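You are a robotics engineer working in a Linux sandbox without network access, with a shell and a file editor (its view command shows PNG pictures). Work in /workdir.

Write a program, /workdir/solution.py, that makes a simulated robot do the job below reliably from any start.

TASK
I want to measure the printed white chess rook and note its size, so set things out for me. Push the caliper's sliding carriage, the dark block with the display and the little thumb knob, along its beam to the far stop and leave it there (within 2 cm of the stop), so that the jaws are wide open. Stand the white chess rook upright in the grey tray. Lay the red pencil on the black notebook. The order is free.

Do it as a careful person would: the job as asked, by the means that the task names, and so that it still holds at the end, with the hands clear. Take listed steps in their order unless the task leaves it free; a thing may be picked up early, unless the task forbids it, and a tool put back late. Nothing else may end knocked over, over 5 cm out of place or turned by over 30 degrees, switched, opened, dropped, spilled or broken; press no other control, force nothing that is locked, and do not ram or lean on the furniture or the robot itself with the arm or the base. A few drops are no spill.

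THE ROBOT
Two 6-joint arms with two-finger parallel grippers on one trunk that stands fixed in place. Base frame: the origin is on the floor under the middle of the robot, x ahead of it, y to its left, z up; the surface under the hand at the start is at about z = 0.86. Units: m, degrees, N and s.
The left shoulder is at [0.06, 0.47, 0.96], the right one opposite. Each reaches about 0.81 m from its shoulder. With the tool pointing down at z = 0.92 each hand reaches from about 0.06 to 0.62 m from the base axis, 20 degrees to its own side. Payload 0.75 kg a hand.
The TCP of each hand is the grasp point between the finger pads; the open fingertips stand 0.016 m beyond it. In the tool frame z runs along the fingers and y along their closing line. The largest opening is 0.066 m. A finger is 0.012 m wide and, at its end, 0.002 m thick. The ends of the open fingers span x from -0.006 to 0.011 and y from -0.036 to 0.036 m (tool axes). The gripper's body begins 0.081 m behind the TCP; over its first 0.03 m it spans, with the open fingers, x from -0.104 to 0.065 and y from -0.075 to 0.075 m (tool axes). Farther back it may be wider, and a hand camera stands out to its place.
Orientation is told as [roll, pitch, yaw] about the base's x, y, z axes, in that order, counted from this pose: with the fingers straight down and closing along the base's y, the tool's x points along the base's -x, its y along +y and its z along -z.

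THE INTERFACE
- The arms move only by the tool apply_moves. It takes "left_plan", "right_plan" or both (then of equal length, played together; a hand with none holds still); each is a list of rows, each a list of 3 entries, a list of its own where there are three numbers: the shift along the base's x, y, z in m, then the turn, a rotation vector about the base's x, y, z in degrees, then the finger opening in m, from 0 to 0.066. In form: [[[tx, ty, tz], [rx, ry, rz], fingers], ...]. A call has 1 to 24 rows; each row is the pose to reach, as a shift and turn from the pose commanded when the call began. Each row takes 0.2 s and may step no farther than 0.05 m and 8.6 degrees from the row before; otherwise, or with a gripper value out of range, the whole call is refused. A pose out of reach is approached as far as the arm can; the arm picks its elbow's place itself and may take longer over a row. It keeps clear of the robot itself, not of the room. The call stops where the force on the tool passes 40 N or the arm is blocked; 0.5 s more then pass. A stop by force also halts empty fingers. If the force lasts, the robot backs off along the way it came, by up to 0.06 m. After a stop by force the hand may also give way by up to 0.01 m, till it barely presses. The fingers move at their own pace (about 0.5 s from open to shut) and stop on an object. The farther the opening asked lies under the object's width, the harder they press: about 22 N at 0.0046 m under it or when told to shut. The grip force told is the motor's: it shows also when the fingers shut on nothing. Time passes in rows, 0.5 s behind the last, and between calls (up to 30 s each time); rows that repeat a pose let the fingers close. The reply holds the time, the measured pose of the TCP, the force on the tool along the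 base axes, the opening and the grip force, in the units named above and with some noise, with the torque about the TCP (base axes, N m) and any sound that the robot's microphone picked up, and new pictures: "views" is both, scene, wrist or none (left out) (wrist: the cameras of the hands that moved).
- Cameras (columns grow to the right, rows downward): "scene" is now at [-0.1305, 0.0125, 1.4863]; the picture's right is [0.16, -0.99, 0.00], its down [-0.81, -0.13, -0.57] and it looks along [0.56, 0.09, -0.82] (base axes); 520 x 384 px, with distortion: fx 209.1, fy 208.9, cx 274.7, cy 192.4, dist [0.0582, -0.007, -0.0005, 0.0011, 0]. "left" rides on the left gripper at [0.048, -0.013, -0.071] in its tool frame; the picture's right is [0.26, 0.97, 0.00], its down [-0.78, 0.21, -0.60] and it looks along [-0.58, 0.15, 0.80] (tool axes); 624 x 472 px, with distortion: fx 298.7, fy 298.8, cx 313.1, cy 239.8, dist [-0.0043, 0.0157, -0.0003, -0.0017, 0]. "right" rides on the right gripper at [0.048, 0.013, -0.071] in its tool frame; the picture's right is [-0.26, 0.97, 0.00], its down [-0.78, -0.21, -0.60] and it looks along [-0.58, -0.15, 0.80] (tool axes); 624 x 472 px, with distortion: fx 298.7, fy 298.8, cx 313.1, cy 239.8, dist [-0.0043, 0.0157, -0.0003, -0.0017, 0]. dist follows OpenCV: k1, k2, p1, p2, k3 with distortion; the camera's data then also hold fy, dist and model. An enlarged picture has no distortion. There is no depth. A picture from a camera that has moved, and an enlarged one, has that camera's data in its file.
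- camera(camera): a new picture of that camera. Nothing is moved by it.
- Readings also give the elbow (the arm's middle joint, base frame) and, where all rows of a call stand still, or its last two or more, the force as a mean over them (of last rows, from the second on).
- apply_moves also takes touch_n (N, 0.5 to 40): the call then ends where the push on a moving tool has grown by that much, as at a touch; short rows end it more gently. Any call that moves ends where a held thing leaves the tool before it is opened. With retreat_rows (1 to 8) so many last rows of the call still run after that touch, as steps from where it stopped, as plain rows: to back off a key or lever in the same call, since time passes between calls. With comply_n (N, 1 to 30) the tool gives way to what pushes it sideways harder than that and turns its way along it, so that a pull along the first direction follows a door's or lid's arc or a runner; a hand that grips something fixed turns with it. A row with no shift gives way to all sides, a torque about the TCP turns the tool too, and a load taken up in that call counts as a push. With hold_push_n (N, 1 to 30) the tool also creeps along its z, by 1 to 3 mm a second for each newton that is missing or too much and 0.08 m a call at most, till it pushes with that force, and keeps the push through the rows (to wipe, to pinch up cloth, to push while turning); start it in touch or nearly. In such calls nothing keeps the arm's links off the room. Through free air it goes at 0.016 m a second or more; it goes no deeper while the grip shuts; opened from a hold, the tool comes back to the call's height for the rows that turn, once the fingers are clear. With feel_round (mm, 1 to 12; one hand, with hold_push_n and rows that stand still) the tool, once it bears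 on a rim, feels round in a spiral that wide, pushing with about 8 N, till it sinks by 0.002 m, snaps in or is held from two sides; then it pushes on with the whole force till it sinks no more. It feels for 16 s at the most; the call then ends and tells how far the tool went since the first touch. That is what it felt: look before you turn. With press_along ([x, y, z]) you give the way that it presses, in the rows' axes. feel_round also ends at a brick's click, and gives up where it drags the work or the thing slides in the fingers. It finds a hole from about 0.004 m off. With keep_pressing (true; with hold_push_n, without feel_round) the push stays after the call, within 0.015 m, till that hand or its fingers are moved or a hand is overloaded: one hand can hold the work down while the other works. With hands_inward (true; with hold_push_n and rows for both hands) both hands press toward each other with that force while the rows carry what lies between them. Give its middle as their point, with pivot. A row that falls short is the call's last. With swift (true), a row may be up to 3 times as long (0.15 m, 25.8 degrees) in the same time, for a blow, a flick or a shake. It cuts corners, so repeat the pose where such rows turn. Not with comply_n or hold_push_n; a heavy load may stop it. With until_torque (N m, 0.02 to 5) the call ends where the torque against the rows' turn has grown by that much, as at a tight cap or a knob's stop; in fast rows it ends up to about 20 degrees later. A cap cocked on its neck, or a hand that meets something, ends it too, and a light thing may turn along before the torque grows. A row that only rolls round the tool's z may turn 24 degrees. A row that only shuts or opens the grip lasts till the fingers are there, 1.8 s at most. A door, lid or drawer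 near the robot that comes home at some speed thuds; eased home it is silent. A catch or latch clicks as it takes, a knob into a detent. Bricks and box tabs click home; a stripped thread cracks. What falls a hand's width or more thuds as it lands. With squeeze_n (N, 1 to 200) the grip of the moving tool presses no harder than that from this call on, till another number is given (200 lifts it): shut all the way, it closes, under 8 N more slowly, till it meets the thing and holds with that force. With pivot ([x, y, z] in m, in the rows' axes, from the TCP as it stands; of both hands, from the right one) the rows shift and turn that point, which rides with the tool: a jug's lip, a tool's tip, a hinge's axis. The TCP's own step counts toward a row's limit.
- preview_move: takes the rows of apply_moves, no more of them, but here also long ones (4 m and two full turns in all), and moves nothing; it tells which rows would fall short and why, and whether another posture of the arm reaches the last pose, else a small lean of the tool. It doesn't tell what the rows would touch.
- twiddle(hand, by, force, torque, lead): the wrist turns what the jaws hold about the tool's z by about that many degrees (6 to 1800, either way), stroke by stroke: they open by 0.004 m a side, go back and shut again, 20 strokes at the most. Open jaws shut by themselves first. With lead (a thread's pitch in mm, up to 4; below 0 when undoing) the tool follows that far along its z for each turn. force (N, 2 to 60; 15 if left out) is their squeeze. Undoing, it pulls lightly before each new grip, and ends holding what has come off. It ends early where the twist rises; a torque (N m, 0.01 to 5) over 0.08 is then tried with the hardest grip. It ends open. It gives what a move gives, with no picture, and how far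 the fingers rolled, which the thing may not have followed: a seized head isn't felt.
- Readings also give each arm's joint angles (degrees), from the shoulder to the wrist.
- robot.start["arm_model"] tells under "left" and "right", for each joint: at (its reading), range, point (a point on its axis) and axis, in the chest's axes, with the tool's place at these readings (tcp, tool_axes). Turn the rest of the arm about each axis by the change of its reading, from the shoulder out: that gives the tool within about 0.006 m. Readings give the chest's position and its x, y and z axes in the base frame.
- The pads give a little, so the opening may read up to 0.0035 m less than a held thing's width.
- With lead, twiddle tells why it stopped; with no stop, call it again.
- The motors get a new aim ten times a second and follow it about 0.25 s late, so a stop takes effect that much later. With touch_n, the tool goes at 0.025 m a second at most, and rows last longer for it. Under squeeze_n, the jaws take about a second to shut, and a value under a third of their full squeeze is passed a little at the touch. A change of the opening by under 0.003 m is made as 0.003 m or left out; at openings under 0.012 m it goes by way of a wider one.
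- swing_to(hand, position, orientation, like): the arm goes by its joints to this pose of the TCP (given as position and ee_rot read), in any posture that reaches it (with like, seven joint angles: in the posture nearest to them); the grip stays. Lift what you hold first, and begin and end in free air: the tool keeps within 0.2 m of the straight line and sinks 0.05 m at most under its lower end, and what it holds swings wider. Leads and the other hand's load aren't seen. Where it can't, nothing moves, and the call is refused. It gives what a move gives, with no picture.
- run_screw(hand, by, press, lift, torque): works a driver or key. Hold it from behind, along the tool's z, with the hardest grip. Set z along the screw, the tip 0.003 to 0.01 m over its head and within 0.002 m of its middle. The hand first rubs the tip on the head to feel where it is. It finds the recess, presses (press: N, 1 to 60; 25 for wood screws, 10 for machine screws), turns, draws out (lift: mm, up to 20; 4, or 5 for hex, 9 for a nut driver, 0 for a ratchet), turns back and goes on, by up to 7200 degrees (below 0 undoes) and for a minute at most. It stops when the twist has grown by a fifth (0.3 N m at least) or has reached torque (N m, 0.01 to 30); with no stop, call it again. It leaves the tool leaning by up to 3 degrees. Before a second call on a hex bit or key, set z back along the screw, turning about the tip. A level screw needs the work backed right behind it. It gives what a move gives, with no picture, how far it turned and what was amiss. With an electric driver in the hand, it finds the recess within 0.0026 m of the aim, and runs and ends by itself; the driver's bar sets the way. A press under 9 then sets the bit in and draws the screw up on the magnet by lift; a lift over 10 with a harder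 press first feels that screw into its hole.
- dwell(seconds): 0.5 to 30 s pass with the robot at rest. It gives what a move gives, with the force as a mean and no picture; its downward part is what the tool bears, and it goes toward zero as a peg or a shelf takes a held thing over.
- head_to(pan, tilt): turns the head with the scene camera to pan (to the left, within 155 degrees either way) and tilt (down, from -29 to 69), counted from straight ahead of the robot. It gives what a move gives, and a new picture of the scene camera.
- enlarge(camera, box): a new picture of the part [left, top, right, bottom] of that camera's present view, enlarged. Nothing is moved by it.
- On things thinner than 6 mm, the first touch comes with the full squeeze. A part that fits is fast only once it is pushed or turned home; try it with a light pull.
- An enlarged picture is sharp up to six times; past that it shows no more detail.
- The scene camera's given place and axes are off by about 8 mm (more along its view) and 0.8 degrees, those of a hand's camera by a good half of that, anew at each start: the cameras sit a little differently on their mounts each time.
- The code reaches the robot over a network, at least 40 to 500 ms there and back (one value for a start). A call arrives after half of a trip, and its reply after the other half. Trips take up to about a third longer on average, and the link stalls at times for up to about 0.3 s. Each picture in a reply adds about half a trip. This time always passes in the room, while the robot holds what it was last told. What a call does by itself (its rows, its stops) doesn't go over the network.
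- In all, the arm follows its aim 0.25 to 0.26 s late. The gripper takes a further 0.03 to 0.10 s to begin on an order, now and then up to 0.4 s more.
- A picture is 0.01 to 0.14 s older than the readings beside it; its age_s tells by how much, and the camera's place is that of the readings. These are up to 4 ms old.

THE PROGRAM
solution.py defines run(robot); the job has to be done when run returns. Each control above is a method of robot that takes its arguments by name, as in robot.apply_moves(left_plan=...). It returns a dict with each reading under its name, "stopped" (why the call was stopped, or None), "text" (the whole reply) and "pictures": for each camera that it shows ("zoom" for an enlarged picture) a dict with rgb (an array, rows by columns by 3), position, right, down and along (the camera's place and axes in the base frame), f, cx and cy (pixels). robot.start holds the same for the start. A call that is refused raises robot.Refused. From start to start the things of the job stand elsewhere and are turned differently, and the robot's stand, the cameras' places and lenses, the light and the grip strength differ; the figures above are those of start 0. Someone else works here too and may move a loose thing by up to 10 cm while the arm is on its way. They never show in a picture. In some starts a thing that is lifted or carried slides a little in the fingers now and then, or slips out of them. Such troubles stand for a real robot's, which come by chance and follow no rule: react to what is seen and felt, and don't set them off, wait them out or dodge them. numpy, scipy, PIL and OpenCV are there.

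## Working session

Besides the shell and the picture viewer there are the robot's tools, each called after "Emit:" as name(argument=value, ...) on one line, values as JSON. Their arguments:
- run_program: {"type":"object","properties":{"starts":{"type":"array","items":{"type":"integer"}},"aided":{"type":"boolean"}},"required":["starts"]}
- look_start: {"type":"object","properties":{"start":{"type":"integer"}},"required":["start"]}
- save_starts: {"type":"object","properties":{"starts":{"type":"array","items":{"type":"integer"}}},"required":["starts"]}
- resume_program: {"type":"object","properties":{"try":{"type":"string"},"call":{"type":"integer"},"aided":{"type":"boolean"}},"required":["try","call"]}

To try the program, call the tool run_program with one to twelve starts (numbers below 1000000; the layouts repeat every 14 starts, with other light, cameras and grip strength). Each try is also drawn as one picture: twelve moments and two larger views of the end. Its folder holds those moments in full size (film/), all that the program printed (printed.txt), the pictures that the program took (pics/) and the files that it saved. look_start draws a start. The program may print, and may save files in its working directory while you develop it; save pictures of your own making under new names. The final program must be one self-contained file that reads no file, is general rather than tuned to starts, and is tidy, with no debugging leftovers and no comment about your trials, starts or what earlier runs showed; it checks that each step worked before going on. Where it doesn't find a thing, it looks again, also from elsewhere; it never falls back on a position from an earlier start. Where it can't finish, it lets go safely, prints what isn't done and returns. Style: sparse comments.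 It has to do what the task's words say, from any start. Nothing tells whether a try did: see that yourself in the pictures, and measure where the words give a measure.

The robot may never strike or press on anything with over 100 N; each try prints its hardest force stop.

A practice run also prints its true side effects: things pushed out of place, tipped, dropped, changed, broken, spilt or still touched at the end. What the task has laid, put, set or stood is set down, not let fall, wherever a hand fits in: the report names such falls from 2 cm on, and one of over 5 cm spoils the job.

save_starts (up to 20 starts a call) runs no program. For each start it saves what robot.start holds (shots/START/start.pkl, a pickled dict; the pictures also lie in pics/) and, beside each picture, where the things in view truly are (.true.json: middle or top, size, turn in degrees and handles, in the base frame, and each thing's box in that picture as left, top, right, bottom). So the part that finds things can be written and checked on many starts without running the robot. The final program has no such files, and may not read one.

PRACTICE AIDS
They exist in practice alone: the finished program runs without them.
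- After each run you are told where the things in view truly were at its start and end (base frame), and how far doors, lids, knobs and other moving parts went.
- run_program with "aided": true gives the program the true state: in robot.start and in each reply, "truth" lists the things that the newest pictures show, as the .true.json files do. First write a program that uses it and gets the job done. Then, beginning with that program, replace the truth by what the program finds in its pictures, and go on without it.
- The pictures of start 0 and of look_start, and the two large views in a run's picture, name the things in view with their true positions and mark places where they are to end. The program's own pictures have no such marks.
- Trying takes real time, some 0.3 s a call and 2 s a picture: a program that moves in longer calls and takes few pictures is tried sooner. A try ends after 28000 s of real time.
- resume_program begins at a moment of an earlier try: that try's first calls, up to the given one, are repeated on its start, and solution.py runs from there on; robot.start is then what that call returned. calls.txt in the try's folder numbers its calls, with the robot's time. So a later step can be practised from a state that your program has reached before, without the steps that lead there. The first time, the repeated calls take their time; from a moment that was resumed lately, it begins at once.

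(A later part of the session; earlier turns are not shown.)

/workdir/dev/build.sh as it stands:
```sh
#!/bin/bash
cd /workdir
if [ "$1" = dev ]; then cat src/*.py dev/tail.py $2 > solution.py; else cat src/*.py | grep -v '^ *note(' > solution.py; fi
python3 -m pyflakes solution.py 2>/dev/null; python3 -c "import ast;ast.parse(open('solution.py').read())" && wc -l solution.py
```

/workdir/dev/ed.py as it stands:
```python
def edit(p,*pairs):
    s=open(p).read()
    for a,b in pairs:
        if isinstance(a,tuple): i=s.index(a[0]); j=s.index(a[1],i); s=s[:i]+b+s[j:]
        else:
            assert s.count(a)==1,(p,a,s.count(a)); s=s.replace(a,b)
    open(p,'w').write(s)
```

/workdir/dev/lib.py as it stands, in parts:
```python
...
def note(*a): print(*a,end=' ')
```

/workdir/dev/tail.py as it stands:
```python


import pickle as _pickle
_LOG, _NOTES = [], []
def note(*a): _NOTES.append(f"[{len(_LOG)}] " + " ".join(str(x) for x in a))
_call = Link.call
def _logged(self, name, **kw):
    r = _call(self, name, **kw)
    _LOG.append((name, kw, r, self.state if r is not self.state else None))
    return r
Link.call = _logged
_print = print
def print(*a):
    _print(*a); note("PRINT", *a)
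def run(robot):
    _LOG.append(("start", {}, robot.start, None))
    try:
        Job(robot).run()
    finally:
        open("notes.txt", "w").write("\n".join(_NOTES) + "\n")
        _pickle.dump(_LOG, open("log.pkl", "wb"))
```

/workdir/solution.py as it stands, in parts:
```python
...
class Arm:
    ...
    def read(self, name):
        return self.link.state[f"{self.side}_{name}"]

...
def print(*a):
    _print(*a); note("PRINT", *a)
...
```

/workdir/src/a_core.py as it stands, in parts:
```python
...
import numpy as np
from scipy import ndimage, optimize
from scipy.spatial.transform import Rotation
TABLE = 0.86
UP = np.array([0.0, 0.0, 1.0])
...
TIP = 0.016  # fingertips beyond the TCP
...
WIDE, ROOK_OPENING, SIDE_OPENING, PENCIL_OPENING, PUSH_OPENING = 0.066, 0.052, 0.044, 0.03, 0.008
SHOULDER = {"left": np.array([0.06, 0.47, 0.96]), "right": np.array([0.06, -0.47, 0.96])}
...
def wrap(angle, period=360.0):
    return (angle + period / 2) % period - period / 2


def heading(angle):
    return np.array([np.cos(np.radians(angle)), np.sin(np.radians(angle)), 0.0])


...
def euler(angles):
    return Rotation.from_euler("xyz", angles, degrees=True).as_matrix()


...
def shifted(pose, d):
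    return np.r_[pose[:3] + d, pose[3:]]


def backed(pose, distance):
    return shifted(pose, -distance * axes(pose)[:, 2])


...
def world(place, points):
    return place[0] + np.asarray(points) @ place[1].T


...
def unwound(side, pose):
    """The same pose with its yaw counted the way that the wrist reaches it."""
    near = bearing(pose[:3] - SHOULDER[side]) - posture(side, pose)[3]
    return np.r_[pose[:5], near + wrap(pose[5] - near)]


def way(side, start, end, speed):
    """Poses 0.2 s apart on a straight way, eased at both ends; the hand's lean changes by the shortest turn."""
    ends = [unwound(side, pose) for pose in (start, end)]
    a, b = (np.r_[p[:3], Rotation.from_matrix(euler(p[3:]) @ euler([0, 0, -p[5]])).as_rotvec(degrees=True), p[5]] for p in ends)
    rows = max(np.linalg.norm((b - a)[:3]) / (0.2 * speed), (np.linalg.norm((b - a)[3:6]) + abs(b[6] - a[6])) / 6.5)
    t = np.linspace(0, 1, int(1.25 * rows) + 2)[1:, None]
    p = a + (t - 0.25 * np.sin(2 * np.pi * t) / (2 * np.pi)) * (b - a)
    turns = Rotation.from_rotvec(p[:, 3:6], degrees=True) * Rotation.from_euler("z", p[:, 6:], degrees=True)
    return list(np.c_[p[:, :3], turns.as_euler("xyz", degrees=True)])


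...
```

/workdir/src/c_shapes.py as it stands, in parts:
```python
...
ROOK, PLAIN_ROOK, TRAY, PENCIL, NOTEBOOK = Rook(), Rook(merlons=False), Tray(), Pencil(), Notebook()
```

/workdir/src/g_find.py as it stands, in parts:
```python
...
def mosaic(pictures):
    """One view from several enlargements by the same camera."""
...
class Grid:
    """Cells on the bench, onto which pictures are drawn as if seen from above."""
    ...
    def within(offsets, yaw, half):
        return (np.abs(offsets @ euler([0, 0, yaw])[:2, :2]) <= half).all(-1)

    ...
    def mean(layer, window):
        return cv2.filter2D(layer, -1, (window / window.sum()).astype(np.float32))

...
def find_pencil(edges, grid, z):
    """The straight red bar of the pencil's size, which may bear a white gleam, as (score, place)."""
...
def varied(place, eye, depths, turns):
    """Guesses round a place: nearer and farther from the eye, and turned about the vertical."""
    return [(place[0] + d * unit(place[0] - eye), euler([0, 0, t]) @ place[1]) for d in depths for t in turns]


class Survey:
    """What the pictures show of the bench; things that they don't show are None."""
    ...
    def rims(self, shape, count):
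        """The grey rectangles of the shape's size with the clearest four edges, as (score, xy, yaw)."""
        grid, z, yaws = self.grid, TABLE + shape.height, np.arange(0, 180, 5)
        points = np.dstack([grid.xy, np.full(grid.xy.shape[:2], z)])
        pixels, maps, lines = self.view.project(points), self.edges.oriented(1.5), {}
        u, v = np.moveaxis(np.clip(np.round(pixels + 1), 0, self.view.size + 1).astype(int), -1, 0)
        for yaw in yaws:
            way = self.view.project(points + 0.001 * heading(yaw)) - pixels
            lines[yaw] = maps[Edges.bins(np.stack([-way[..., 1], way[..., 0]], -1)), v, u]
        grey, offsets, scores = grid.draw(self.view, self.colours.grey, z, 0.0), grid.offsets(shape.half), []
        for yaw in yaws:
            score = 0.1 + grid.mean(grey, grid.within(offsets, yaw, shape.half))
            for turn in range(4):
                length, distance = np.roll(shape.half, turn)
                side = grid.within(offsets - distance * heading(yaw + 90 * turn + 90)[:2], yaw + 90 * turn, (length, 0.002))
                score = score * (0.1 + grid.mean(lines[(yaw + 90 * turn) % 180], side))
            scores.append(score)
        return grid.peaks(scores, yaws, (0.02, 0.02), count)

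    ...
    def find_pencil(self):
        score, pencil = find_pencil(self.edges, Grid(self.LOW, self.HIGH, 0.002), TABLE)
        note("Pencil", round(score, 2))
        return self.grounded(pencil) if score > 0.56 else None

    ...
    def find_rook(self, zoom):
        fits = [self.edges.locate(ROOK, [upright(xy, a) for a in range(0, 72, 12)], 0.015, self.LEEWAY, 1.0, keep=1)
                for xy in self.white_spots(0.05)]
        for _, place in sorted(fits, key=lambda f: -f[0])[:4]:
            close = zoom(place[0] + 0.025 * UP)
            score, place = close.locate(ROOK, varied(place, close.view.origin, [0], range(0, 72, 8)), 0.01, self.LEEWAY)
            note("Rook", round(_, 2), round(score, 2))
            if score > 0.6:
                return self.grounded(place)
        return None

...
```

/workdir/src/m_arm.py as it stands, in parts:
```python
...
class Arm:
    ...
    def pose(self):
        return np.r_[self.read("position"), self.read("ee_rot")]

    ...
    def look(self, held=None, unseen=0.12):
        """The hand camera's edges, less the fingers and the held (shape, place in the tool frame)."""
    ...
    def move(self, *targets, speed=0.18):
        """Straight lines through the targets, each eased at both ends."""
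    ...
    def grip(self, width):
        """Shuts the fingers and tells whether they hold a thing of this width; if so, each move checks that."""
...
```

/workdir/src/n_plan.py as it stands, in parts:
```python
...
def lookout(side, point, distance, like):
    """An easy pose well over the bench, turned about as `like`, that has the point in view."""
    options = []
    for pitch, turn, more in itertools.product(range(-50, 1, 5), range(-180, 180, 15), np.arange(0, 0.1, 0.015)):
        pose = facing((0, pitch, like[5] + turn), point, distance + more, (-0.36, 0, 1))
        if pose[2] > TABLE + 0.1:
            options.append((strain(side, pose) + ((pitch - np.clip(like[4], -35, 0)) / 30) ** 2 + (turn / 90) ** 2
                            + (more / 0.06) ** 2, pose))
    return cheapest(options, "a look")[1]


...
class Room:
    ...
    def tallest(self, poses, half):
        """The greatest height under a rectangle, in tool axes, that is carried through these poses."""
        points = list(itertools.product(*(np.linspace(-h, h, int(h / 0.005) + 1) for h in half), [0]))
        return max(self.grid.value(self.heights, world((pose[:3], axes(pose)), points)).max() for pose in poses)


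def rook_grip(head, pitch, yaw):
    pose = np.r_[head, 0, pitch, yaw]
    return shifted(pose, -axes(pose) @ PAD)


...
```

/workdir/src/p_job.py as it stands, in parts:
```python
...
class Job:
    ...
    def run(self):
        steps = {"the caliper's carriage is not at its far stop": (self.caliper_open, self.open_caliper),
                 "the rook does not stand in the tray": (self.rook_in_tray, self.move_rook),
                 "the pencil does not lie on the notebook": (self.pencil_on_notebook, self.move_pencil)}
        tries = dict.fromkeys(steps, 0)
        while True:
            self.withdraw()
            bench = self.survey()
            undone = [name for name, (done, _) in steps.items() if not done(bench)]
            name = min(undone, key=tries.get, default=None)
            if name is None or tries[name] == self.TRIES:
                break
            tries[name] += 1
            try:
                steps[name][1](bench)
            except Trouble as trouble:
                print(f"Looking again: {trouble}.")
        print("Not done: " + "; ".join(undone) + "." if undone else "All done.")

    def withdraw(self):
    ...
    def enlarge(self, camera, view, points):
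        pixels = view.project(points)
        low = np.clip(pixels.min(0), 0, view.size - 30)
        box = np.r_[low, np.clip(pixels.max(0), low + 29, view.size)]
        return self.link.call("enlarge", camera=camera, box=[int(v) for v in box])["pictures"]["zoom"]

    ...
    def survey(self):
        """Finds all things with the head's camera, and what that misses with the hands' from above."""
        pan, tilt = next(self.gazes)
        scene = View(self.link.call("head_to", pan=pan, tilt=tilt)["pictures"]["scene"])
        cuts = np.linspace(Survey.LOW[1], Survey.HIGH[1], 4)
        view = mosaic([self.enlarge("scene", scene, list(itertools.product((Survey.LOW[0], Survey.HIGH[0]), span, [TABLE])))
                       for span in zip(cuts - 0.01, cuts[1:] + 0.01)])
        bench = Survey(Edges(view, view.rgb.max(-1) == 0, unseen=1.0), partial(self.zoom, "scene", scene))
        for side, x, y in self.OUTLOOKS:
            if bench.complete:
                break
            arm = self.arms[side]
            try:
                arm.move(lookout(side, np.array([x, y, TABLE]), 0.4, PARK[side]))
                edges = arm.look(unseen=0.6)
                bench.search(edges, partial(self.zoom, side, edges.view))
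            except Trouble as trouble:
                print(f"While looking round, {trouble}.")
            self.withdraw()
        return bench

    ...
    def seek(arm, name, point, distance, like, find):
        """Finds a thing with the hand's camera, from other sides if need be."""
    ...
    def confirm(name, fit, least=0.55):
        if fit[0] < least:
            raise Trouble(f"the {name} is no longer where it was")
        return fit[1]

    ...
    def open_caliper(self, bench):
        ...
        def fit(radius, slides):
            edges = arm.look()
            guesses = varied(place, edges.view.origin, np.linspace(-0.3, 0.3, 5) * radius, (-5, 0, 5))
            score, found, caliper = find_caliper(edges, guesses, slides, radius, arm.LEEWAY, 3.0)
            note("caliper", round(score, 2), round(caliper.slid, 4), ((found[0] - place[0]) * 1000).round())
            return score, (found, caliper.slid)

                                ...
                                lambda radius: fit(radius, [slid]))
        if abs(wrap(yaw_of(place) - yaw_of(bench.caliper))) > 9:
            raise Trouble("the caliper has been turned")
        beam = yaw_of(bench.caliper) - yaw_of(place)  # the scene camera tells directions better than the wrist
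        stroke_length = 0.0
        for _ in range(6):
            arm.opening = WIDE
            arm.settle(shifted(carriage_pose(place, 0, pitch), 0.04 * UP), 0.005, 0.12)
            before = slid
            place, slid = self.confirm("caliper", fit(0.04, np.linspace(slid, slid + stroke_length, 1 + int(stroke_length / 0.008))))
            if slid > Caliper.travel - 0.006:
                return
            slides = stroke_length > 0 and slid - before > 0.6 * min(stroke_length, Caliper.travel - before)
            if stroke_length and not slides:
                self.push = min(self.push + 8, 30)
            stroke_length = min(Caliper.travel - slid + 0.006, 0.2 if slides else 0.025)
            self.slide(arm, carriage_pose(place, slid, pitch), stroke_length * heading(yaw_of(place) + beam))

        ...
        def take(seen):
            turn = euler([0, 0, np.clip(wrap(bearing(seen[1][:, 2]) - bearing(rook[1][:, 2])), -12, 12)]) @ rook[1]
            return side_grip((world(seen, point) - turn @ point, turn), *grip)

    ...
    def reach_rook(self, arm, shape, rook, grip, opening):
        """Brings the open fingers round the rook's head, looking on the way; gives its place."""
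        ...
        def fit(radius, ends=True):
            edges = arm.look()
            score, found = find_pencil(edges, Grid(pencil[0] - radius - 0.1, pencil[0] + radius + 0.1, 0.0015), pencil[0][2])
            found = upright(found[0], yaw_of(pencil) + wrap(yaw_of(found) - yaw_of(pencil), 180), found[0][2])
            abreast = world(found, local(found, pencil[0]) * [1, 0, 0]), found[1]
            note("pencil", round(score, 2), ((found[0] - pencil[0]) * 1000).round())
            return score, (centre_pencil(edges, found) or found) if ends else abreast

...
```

View /workdir/runs/019_start69/film.png

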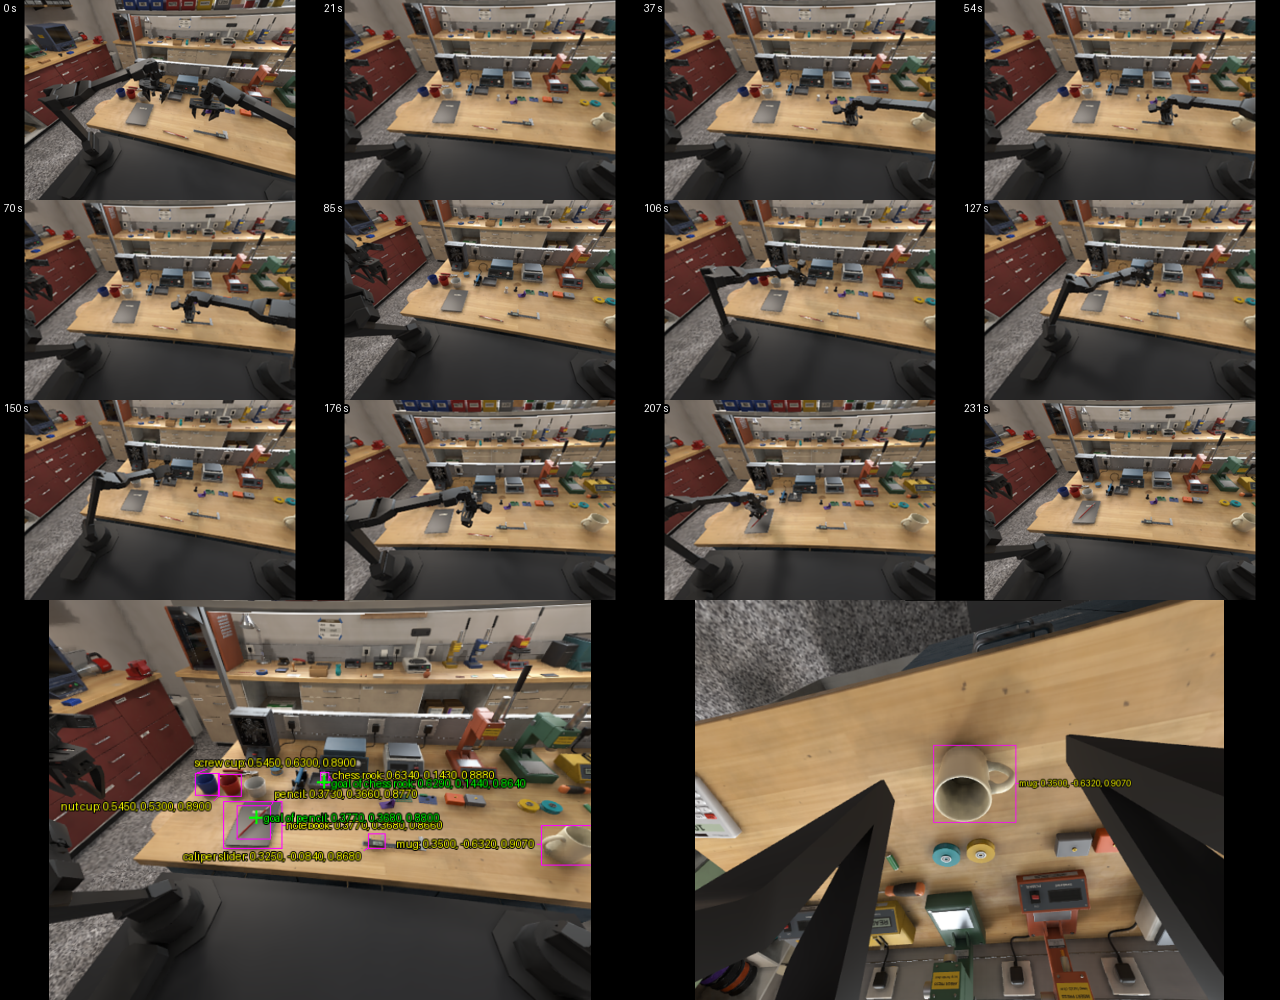

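```bash
cd /workdir && python3 - <<'E'
exec(open('dev/ed.py').read())
edit('src/p_job.py',
(('''        tries = dict.fromkeys(steps, 0)''','''        print("Not done: "'''),
'''        tries, undone = dict.fromkeys(steps, 0), list(steps)
        self.withdraw()
        for _ in range(len(steps) * self.TRIES + 1):
            try:
                bench = self.survey()
                undone = [name for name, (done, _) in steps.items() if not done(bench)]
                name = min(undone, key=tries.get, default=None)
                if name is None or tries[name] == self.TRIES:
                    break
                tries[name] += 1
                steps[name][1](bench)
            except Trouble as trouble:
                print(f"Looking again: {trouble}.")
            self.withdraw()
'''))
E
dev/build.sh; python3 -c "import pyflakes" ; awk 'length>120{print FILENAME":"FNR": "length}' src/*.py | wc -l; awk 'length>120 && !/^ *note\(/{print FILENAME":"FNR": "$0}' src/*.py
cat > dev/lint.py <<'E'
import ast,re,collections
src=open('/workdir/solution.py').read(); t=ast.parse(src)
for f in ast.walk(t):
    if isinstance(f,(ast.FunctionDef,)):
        st=collections.Counter(); ld=collections.Counter()
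        for n in ast.walk(f):
            if isinstance(n,ast.Name): (st if isinstance(n.ctx,ast.Store) else ld)[n.id]+=1
            if isinstance(n,ast.arg): st[n.arg]+=1
        u=[k for k in st if not ld[k] and k not in('_','self','cls')]
        if u: print('unused local',f.name,u)
    if isinstance(f,(ast.FunctionDef,ast.ClassDef)) and len(re.findall(r'\b'+f.name+r'\b',src))<2: print('unused def',f.name)
for n in ast.walk(t):
    if isinstance(n,(ast.Module,ast.ClassDef)):
        for s in n.body:
            if isinstance(s,ast.Assign):
                for x in ast.walk(s):
                    if isinstance(x,ast.Name) and isinstance(x.ctx,ast.Store) and len(re.findall(r'\b'+x.id+r'\b',src))<2: print('unused const',x.id)
            if isinstance(s,(ast.Import,ast.ImportFrom)):
                for a in s.names:
                    if len(re.findall(r'\b'+a.name+r'\b',src))<2: print('unused import',a.name)
for a in set(re.findall(r'self\.(\w+)',src)):
    if len(re.findall(r'\b'+a+r'\b',src))<2: print('unused attr',a)
print('max len',max(map(len,src.splitlines())),'note' in re.findall(r'\bnote\b',src),'truth' in src)
E
python3 dev/lint.py
```

```text
1403 solution.py
18
src/a_core.py:123:     a, b = (np.r_[p[:3], Rotation.from_matrix(euler(p[3:]) @ euler([0, 0, -p[5]])).as_rotvec(degrees=True), p[5]] for p in ends)
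src/c_shapes.py:179:     corners = np.array([(0.016, 0.0114, -0.014), (0.0087, 0.001, TIP), (-0.0006, 0.0003, TIP), (-0.0094, 0.0021, -0.019)])
src/g_find.py:120:         places = [[(place[0] - k * (c.slid - caliper.slid) * place[1][:, 0], place[1]) for k in (0, 1)] for c in options]
src/g_find.py:133:         guesses += varied((head + turn @ (place[0] - head), turn @ place[1]), edges.view.origin, (-0.006, 0, 0.006), [0])
src/g_find.py:194:                 side = grid.within(offsets - distance * heading(yaw + 90 * turn + 90)[:2], yaw + 90 * turn, (length, 0.002))
src/m_arm.py:172:             self.move(shifted(here, 0.015 * UP), out, shifted(out, inward + max(0.02, TABLE + 0.14 - out[2]) * UP), speed=0.1)
src/n_plan.py:37:         fingers += [(x, side * (opening / 2 + t * thick), z) for x in (back, front) for t in (0, 0.5, 1) for side in (-1, 1)]
src/n_plan.py:60:         repeats = sum(arm == side and np.linalg.norm(old[:3] - pose[:3]) < 0.025 and np.abs(wrap(old - pose)[3:]).max() < 16
src/n_plan.py:109:         spots = sorted(free, key=lambda s: np.linalg.norm(s - rook[0]) + 2 * max(0.48, np.linalg.norm(s - SHOULDER[side])))[:9]
src/n_plan.py:112:         for point, sign, slope in itertools.product((ROOK.head, ROOK.waist), (1, -1), (50, 57, 64, 80, 95, 110, 125, 140)):
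src/n_plan.py:122:             options += [(take + more + room.cost(side, end, SIDE_OPENING) + (np.linalg.norm(end[:3] - rook[0]) / 0.25) ** 2,
src/p_job.py:7:     OUTLOOKS = [("left", 0.34, 0.12), ("right", 0.36, -0.16), ("left", 0.36, 0.38), ("right", 0.5, 0.02), ("left", 0.52, 0.1)]
src/p_job.py:63:         view = mosaic([self.enlarge("scene", scene, list(itertools.product((Survey.LOW[0], Survey.HIGH[0]), span, [TABLE])))
src/p_job.py:141:             place, slid = self.confirm("caliper", fit(0.04, np.linspace(slid, slid + stroke_length, 1 + int(stroke_length / 0.008))))
src/p_job.py:175:         lift = np.clip(room.tallest(way(side, take, backed(put, 0.065), 0.05), (0.03, 0.03)), TRAY.height, 0.065) + 0.018
src/p_job.py:180:         rook = self.reach_rook(arm, ROOK, bench.rook, lambda place: rook_grip(world(place, ROOK.head), *take[4:]), ROOK_OPENING)
src/p_job.py:214:         seen = self.seek(arm, "rook", world(rook, [0, 0, 0.03]), 0.18, grip(rook), partial(arm.spot, shape, rook, turns=turns))
src/p_job.py:271:             score, found = find_pencil(edges, Grid(pencil[0] - radius - 0.1, pencil[0] + radius + 0.1, 0.0015), pencil[0][2])
unused local limbs ['eye']
unused import numpy
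unused import optimize
max len 133 False FalseTraceback (most recent call last):
  File "<string>", line 1, in <module>
    import pyflakes
ModuleNotFoundError: No module named 'pyflakes'
```

```bash
cd /workdir && python3 - <<'E'
exec(open('dev/ed.py').read())
edit('src/a_core.py',
('from scipy import ndimage, optimize','from scipy import ndimage'),
('''    ends = [unwound(side, pose) for pose in (start, end)]
    a, b = (np.r_[p[:3], Rotation.from_matrix(euler(p[3:]) @ euler([0, 0, -p[5]])).as_rotvec(degrees=True), p[5]] for p in ends)
''','''    a, b = (np.r_[p[:3], Rotation.from_matrix(euler(p[3:]) @ euler([0, 0, -p[5]])).as_rotvec(degrees=True), p[5]]
            for p in (unwound(side, start), unwound(side, end)))
'''))
edit('src/c_shapes.py',
('''(-0.0006, 0.0003, TIP), (-0.0094, 0.0021, -0.019)])''','''(-0.0006, 0.0003, TIP),
                        (-0.0094, 0.0021, -0.019)])'''))
edit('src/g_find.py',
('''        places = [[(place[0] - k * (c.slid - caliper.slid) * place[1][:, 0], place[1]) for k in (0, 1)] for c in options]
        place, caliper = max(((p, c) for c, pair in zip(options, places) for p in pair),
                             key=lambda f: edges.score(f[1], f[0]))
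''','''        pairs = [(c, (world(place, [k * (caliper.slid - c.slid), 0, 0]), place[1])) for c in options for k in (0, 1)]
        caliper, place = max(pairs, key=lambda pair: edges.score(*pair))
'''),
('''        guesses += varied((head + turn @ (place[0] - head), turn @ place[1]), edges.view.origin, (-0.006, 0, 0.006), [0])
''','''        swung = head + turn @ (place[0] - head), turn @ place[1]
        guesses += varied(swung, edges.view.origin, (-0.006, 0, 0.006), [0])
'''),
('''                length, distance = np.roll(shape.half, turn)
                side = grid.within(offsets - distance * heading(yaw + 90 * turn + 90)[:2], yaw + 90 * turn, (length, 0.002))
                score = score * (0.1 + grid.mean(lines[(yaw + 90 * turn) % 180], side))
''','''                (length, distance), along = np.roll(shape.half, turn), yaw + 90 * turn
                side = grid.within(offsets - distance * heading(along + 90)[:2], along, (length, 0.002))
                score = score * (0.1 + grid.mean(lines[along % 180], side))
'''),
('''note("Rook", round(_, 2), round(score, 2))''','''note("Rook", round(score, 2))'''))
edit('src/m_arm.py',
('''            self.move(shifted(here, 0.015 * UP), out, shifted(out, inward + max(0.02, TABLE + 0.14 - out[2]) * UP), speed=0.1)
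''','''            clear = shifted(out, inward + max(0.02, TABLE + 0.14 - out[2]) * UP)
            self.move(shifted(here, 0.015 * UP), out, clear, speed=0.1)
'''))
edit('src/n_plan.py',
('''        fingers += [(x, side * (opening / 2 + t * thick), z) for x in (back, front) for t in (0, 0.5, 1) for side in (-1, 1)]
''','''        across = opening / 2 + np.array([0, 0.5, 1]) * thick
        fingers += itertools.product((back, front), np.r_[-across, across], [z])
'''),
('''        repeats = sum(arm == side and np.linalg.norm(old[:3] - pose[:3]) < 0.025 and np.abs(wrap(old - pose)[3:]).max() < 16
                      for arm, old in self.tried)
''','''        repeats = sum(np.linalg.norm(old[:3] - pose[:3]) < 0.025 and np.abs(wrap(old - pose)[3:]).max() < 16
                      for arm, old in self.tried if arm == side)
'''),
('''        spots = sorted(free, key=lambda s: np.linalg.norm(s - rook[0]) + 2 * max(0.48, np.linalg.norm(s - SHOULDER[side])))[:9]
''','''        def remoteness(spot):
            return np.linalg.norm(spot - rook[0]) + 2 * max(0.48, np.linalg.norm(spot - SHOULDER[side]))

        spots = sorted(free, key=remoteness)[:9]
'''),
('''    options = []
    for side in SHOULDER:
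        def cost(''','''    options, slopes = [], (50, 57, 64, 80, 95, 110, 125, 140)
    for side in SHOULDER:
        def cost('''),
('''(1, -1), (50, 57, 64, 80, 95, 110, 125, 140)):''','''(1, -1), slopes):'''),
('''            options += [(take + more + room.cost(side, end, SIDE_OPENING) + (np.linalg.norm(end[:3] - rook[0]) / 0.25) ** 2,
                         side, (point, pitch, lean + 180 * (pitch > 0), aside), end) for more, end in ends]
''','''            for more, end in ends:
                put = more + room.cost(side, end, SIDE_OPENING) + (np.linalg.norm(end[:3] - rook[0]) / 0.25) ** 2
                options.append((take + put, side, (point, pitch, lean + 180 * (pitch > 0), aside), end))
'''))
edit('src/p_job.py',
('''("left", 0.36, 0.38), ("right", 0.5, 0.02), ("left", 0.52, 0.1)]''','''("left", 0.36, 0.38),
                ("right", 0.5, 0.02), ("left", 0.52, 0.1)]'''),
('''        cuts = np.linspace(Survey.LOW[1], Survey.HIGH[1], 4)
        view = mosaic([self.enlarge("scene", scene, list(itertools.product((Survey.LOW[0], Survey.HIGH[0]), span, [TABLE])))
''','''        depth, cuts = (Survey.LOW[0], Survey.HIGH[0]), np.linspace(Survey.LOW[1], Survey.HIGH[1], 4)
        view = mosaic([self.enlarge("scene", scene, list(itertools.product(depth, span, [TABLE])))
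'''),
('''            before = slid
            place, slid = self.confirm("caliper", fit(0.04, np.linspace(slid, slid + stroke_length, 1 + int(stroke_length / 0.008))))
''','''            before, likely = slid, np.linspace(slid, slid + stroke_length, 1 + int(stroke_length / 0.008))
            place, slid = self.confirm("caliper", fit(0.04, likely))
'''),
('''        lift = np.clip(room.tallest(way(side, take, backed(put, 0.065), 0.05), (0.03, 0.03)), TRAY.height, 0.065) + 0.018
''','''        course = way(side, take, backed(put, 0.065), 0.05)
        lift = np.clip(room.tallest(course, (0.03, 0.03)), TRAY.height, 0.065) + 0.018
'''),
('''        rook = self.reach_rook(arm, ROOK, bench.rook, lambda place: rook_grip(world(place, ROOK.head), *take[4:]), ROOK_OPENING)
''','''        rook = self.reach_rook(arm, ROOK, bench.rook, lambda place: rook_grip(world(place, ROOK.head), *take[4:]),
                               ROOK_OPENING)
'''),
('''        seen = self.seek(arm, "rook", world(rook, [0, 0, 0.03]), 0.18, grip(rook), partial(arm.spot, shape, rook, turns=turns))
''','''        seen = self.seek(arm, "rook", world(rook, [0, 0, 0.03]), 0.18, grip(rook),
                         partial(arm.spot, shape, rook, turns=turns))
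'''),
('''            edges = arm.look()
            score, found = find_pencil(edges, Grid(pencil[0] - radius - 0.1, pencil[0] + radius + 0.1, 0.0015), pencil[0][2])
''','''            edges, grid = arm.look(), Grid(pencil[0] - radius - 0.1, pencil[0] + radius + 0.1, 0.0015)
            score, found = find_pencil(edges, grid, pencil[0][2])
'''))
E
dev/build.sh; python3 dev/lint.py; dev/build.sh dev; grep -n optimize dev/lib.py; python3 dev/t29.py 018_start57:45 018_start53:45 2>&1 | cut -c1-300; grep -n '#' solution.py | head -30
```

```text
1414 solution.py
unused local limbs ['eye']
unused import numpy
max len 120 False False
1452 solution.py
N 0.43 0.78 T 0.76 0.82 Caliper [(0.79, 0.75), (0.54, 0.26), (0.51, 0.65)] Pencil 0.86 Rook 0.42 Rook 0.28 Rook 0.26 Rook 0.26 Fallen 95.3 0.95 0.45 [ 0.319 -0.241] Fallen 180 0.95 0.19 [ 0.319 -0.241] Fallen 95.3 0.74 0.49 [0.436 0.095] Fallen 180 0.74 0.68 [0.436 0.095] Fallen 64 0.74 0.47 [0.436 
018_start57 45 tilt 180 180 rel [-81. -82.  30.] [-74. -79.  24.] 12
righting 5.8 left (array([0.   , 0.   , 0.026]), -140, 0, np.float64(0.0)) [  0.4    0.09   0.89  -0.28  39.97 179.77] [   0.34    0.2     0.88    0.    -44.7  -120.  ] gap 0.0126 4
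N 0.59 0.9 T 0.62 0.79 Caliper [(0.73, 0.75), (0.54, 0.33), (0.49, 0.54)] Pencil 0.87 Rook 0.71 
018_start53 45 tilt 1 0 rel [-13.   1.  28.] [-13.   0.  28.] 7
13:TIP = 0.016  # fingertips beyond the TCP
14:PAD = np.array([0.003, 0.0, 0.001])  # middle of the finger pads, in the tool frame
26:# ---------------------------------------------------------------- geometry
27:# A pose is [x, y, z, roll, pitch, yaw] of the TCP, in m and degrees; a place is (position, rotation matrix).
131:# ---------------------------------------------------------------- cameras
172:# ---------------------------------------------------------------- shapes
173:# Each shape has its origin under its middle.
233:    flat, propped = 95.3, (64, 127)  # its tilt when it lies, and when it leans on the tray's wall
372:# ---------------------------------------------------------------- fitting shapes to pictures
494:# ---------------------------------------------------------------- finding things
776:# ---------------------------------------------------------------- arms
952:# ---------------------------------------------------------------- choosing poses
1119:# ---------------------------------------------------------------- the job
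1161:    # ------------------------------------------------------------ looking
1234:    # ------------------------------------------------------------ the caliper
1252:        beam = yaw_of(bench.caliper) - yaw_of(place)  # the scene camera tells directions better than the wrist
1283:    # ------------------------------------------------------------ the rook
1374:    # ------------------------------------------------------------ the pencil
```

```bash
cd /workdir && dev/build.sh && cp solution.py dev/final_020.py
```

```text
1414 solution.py
```

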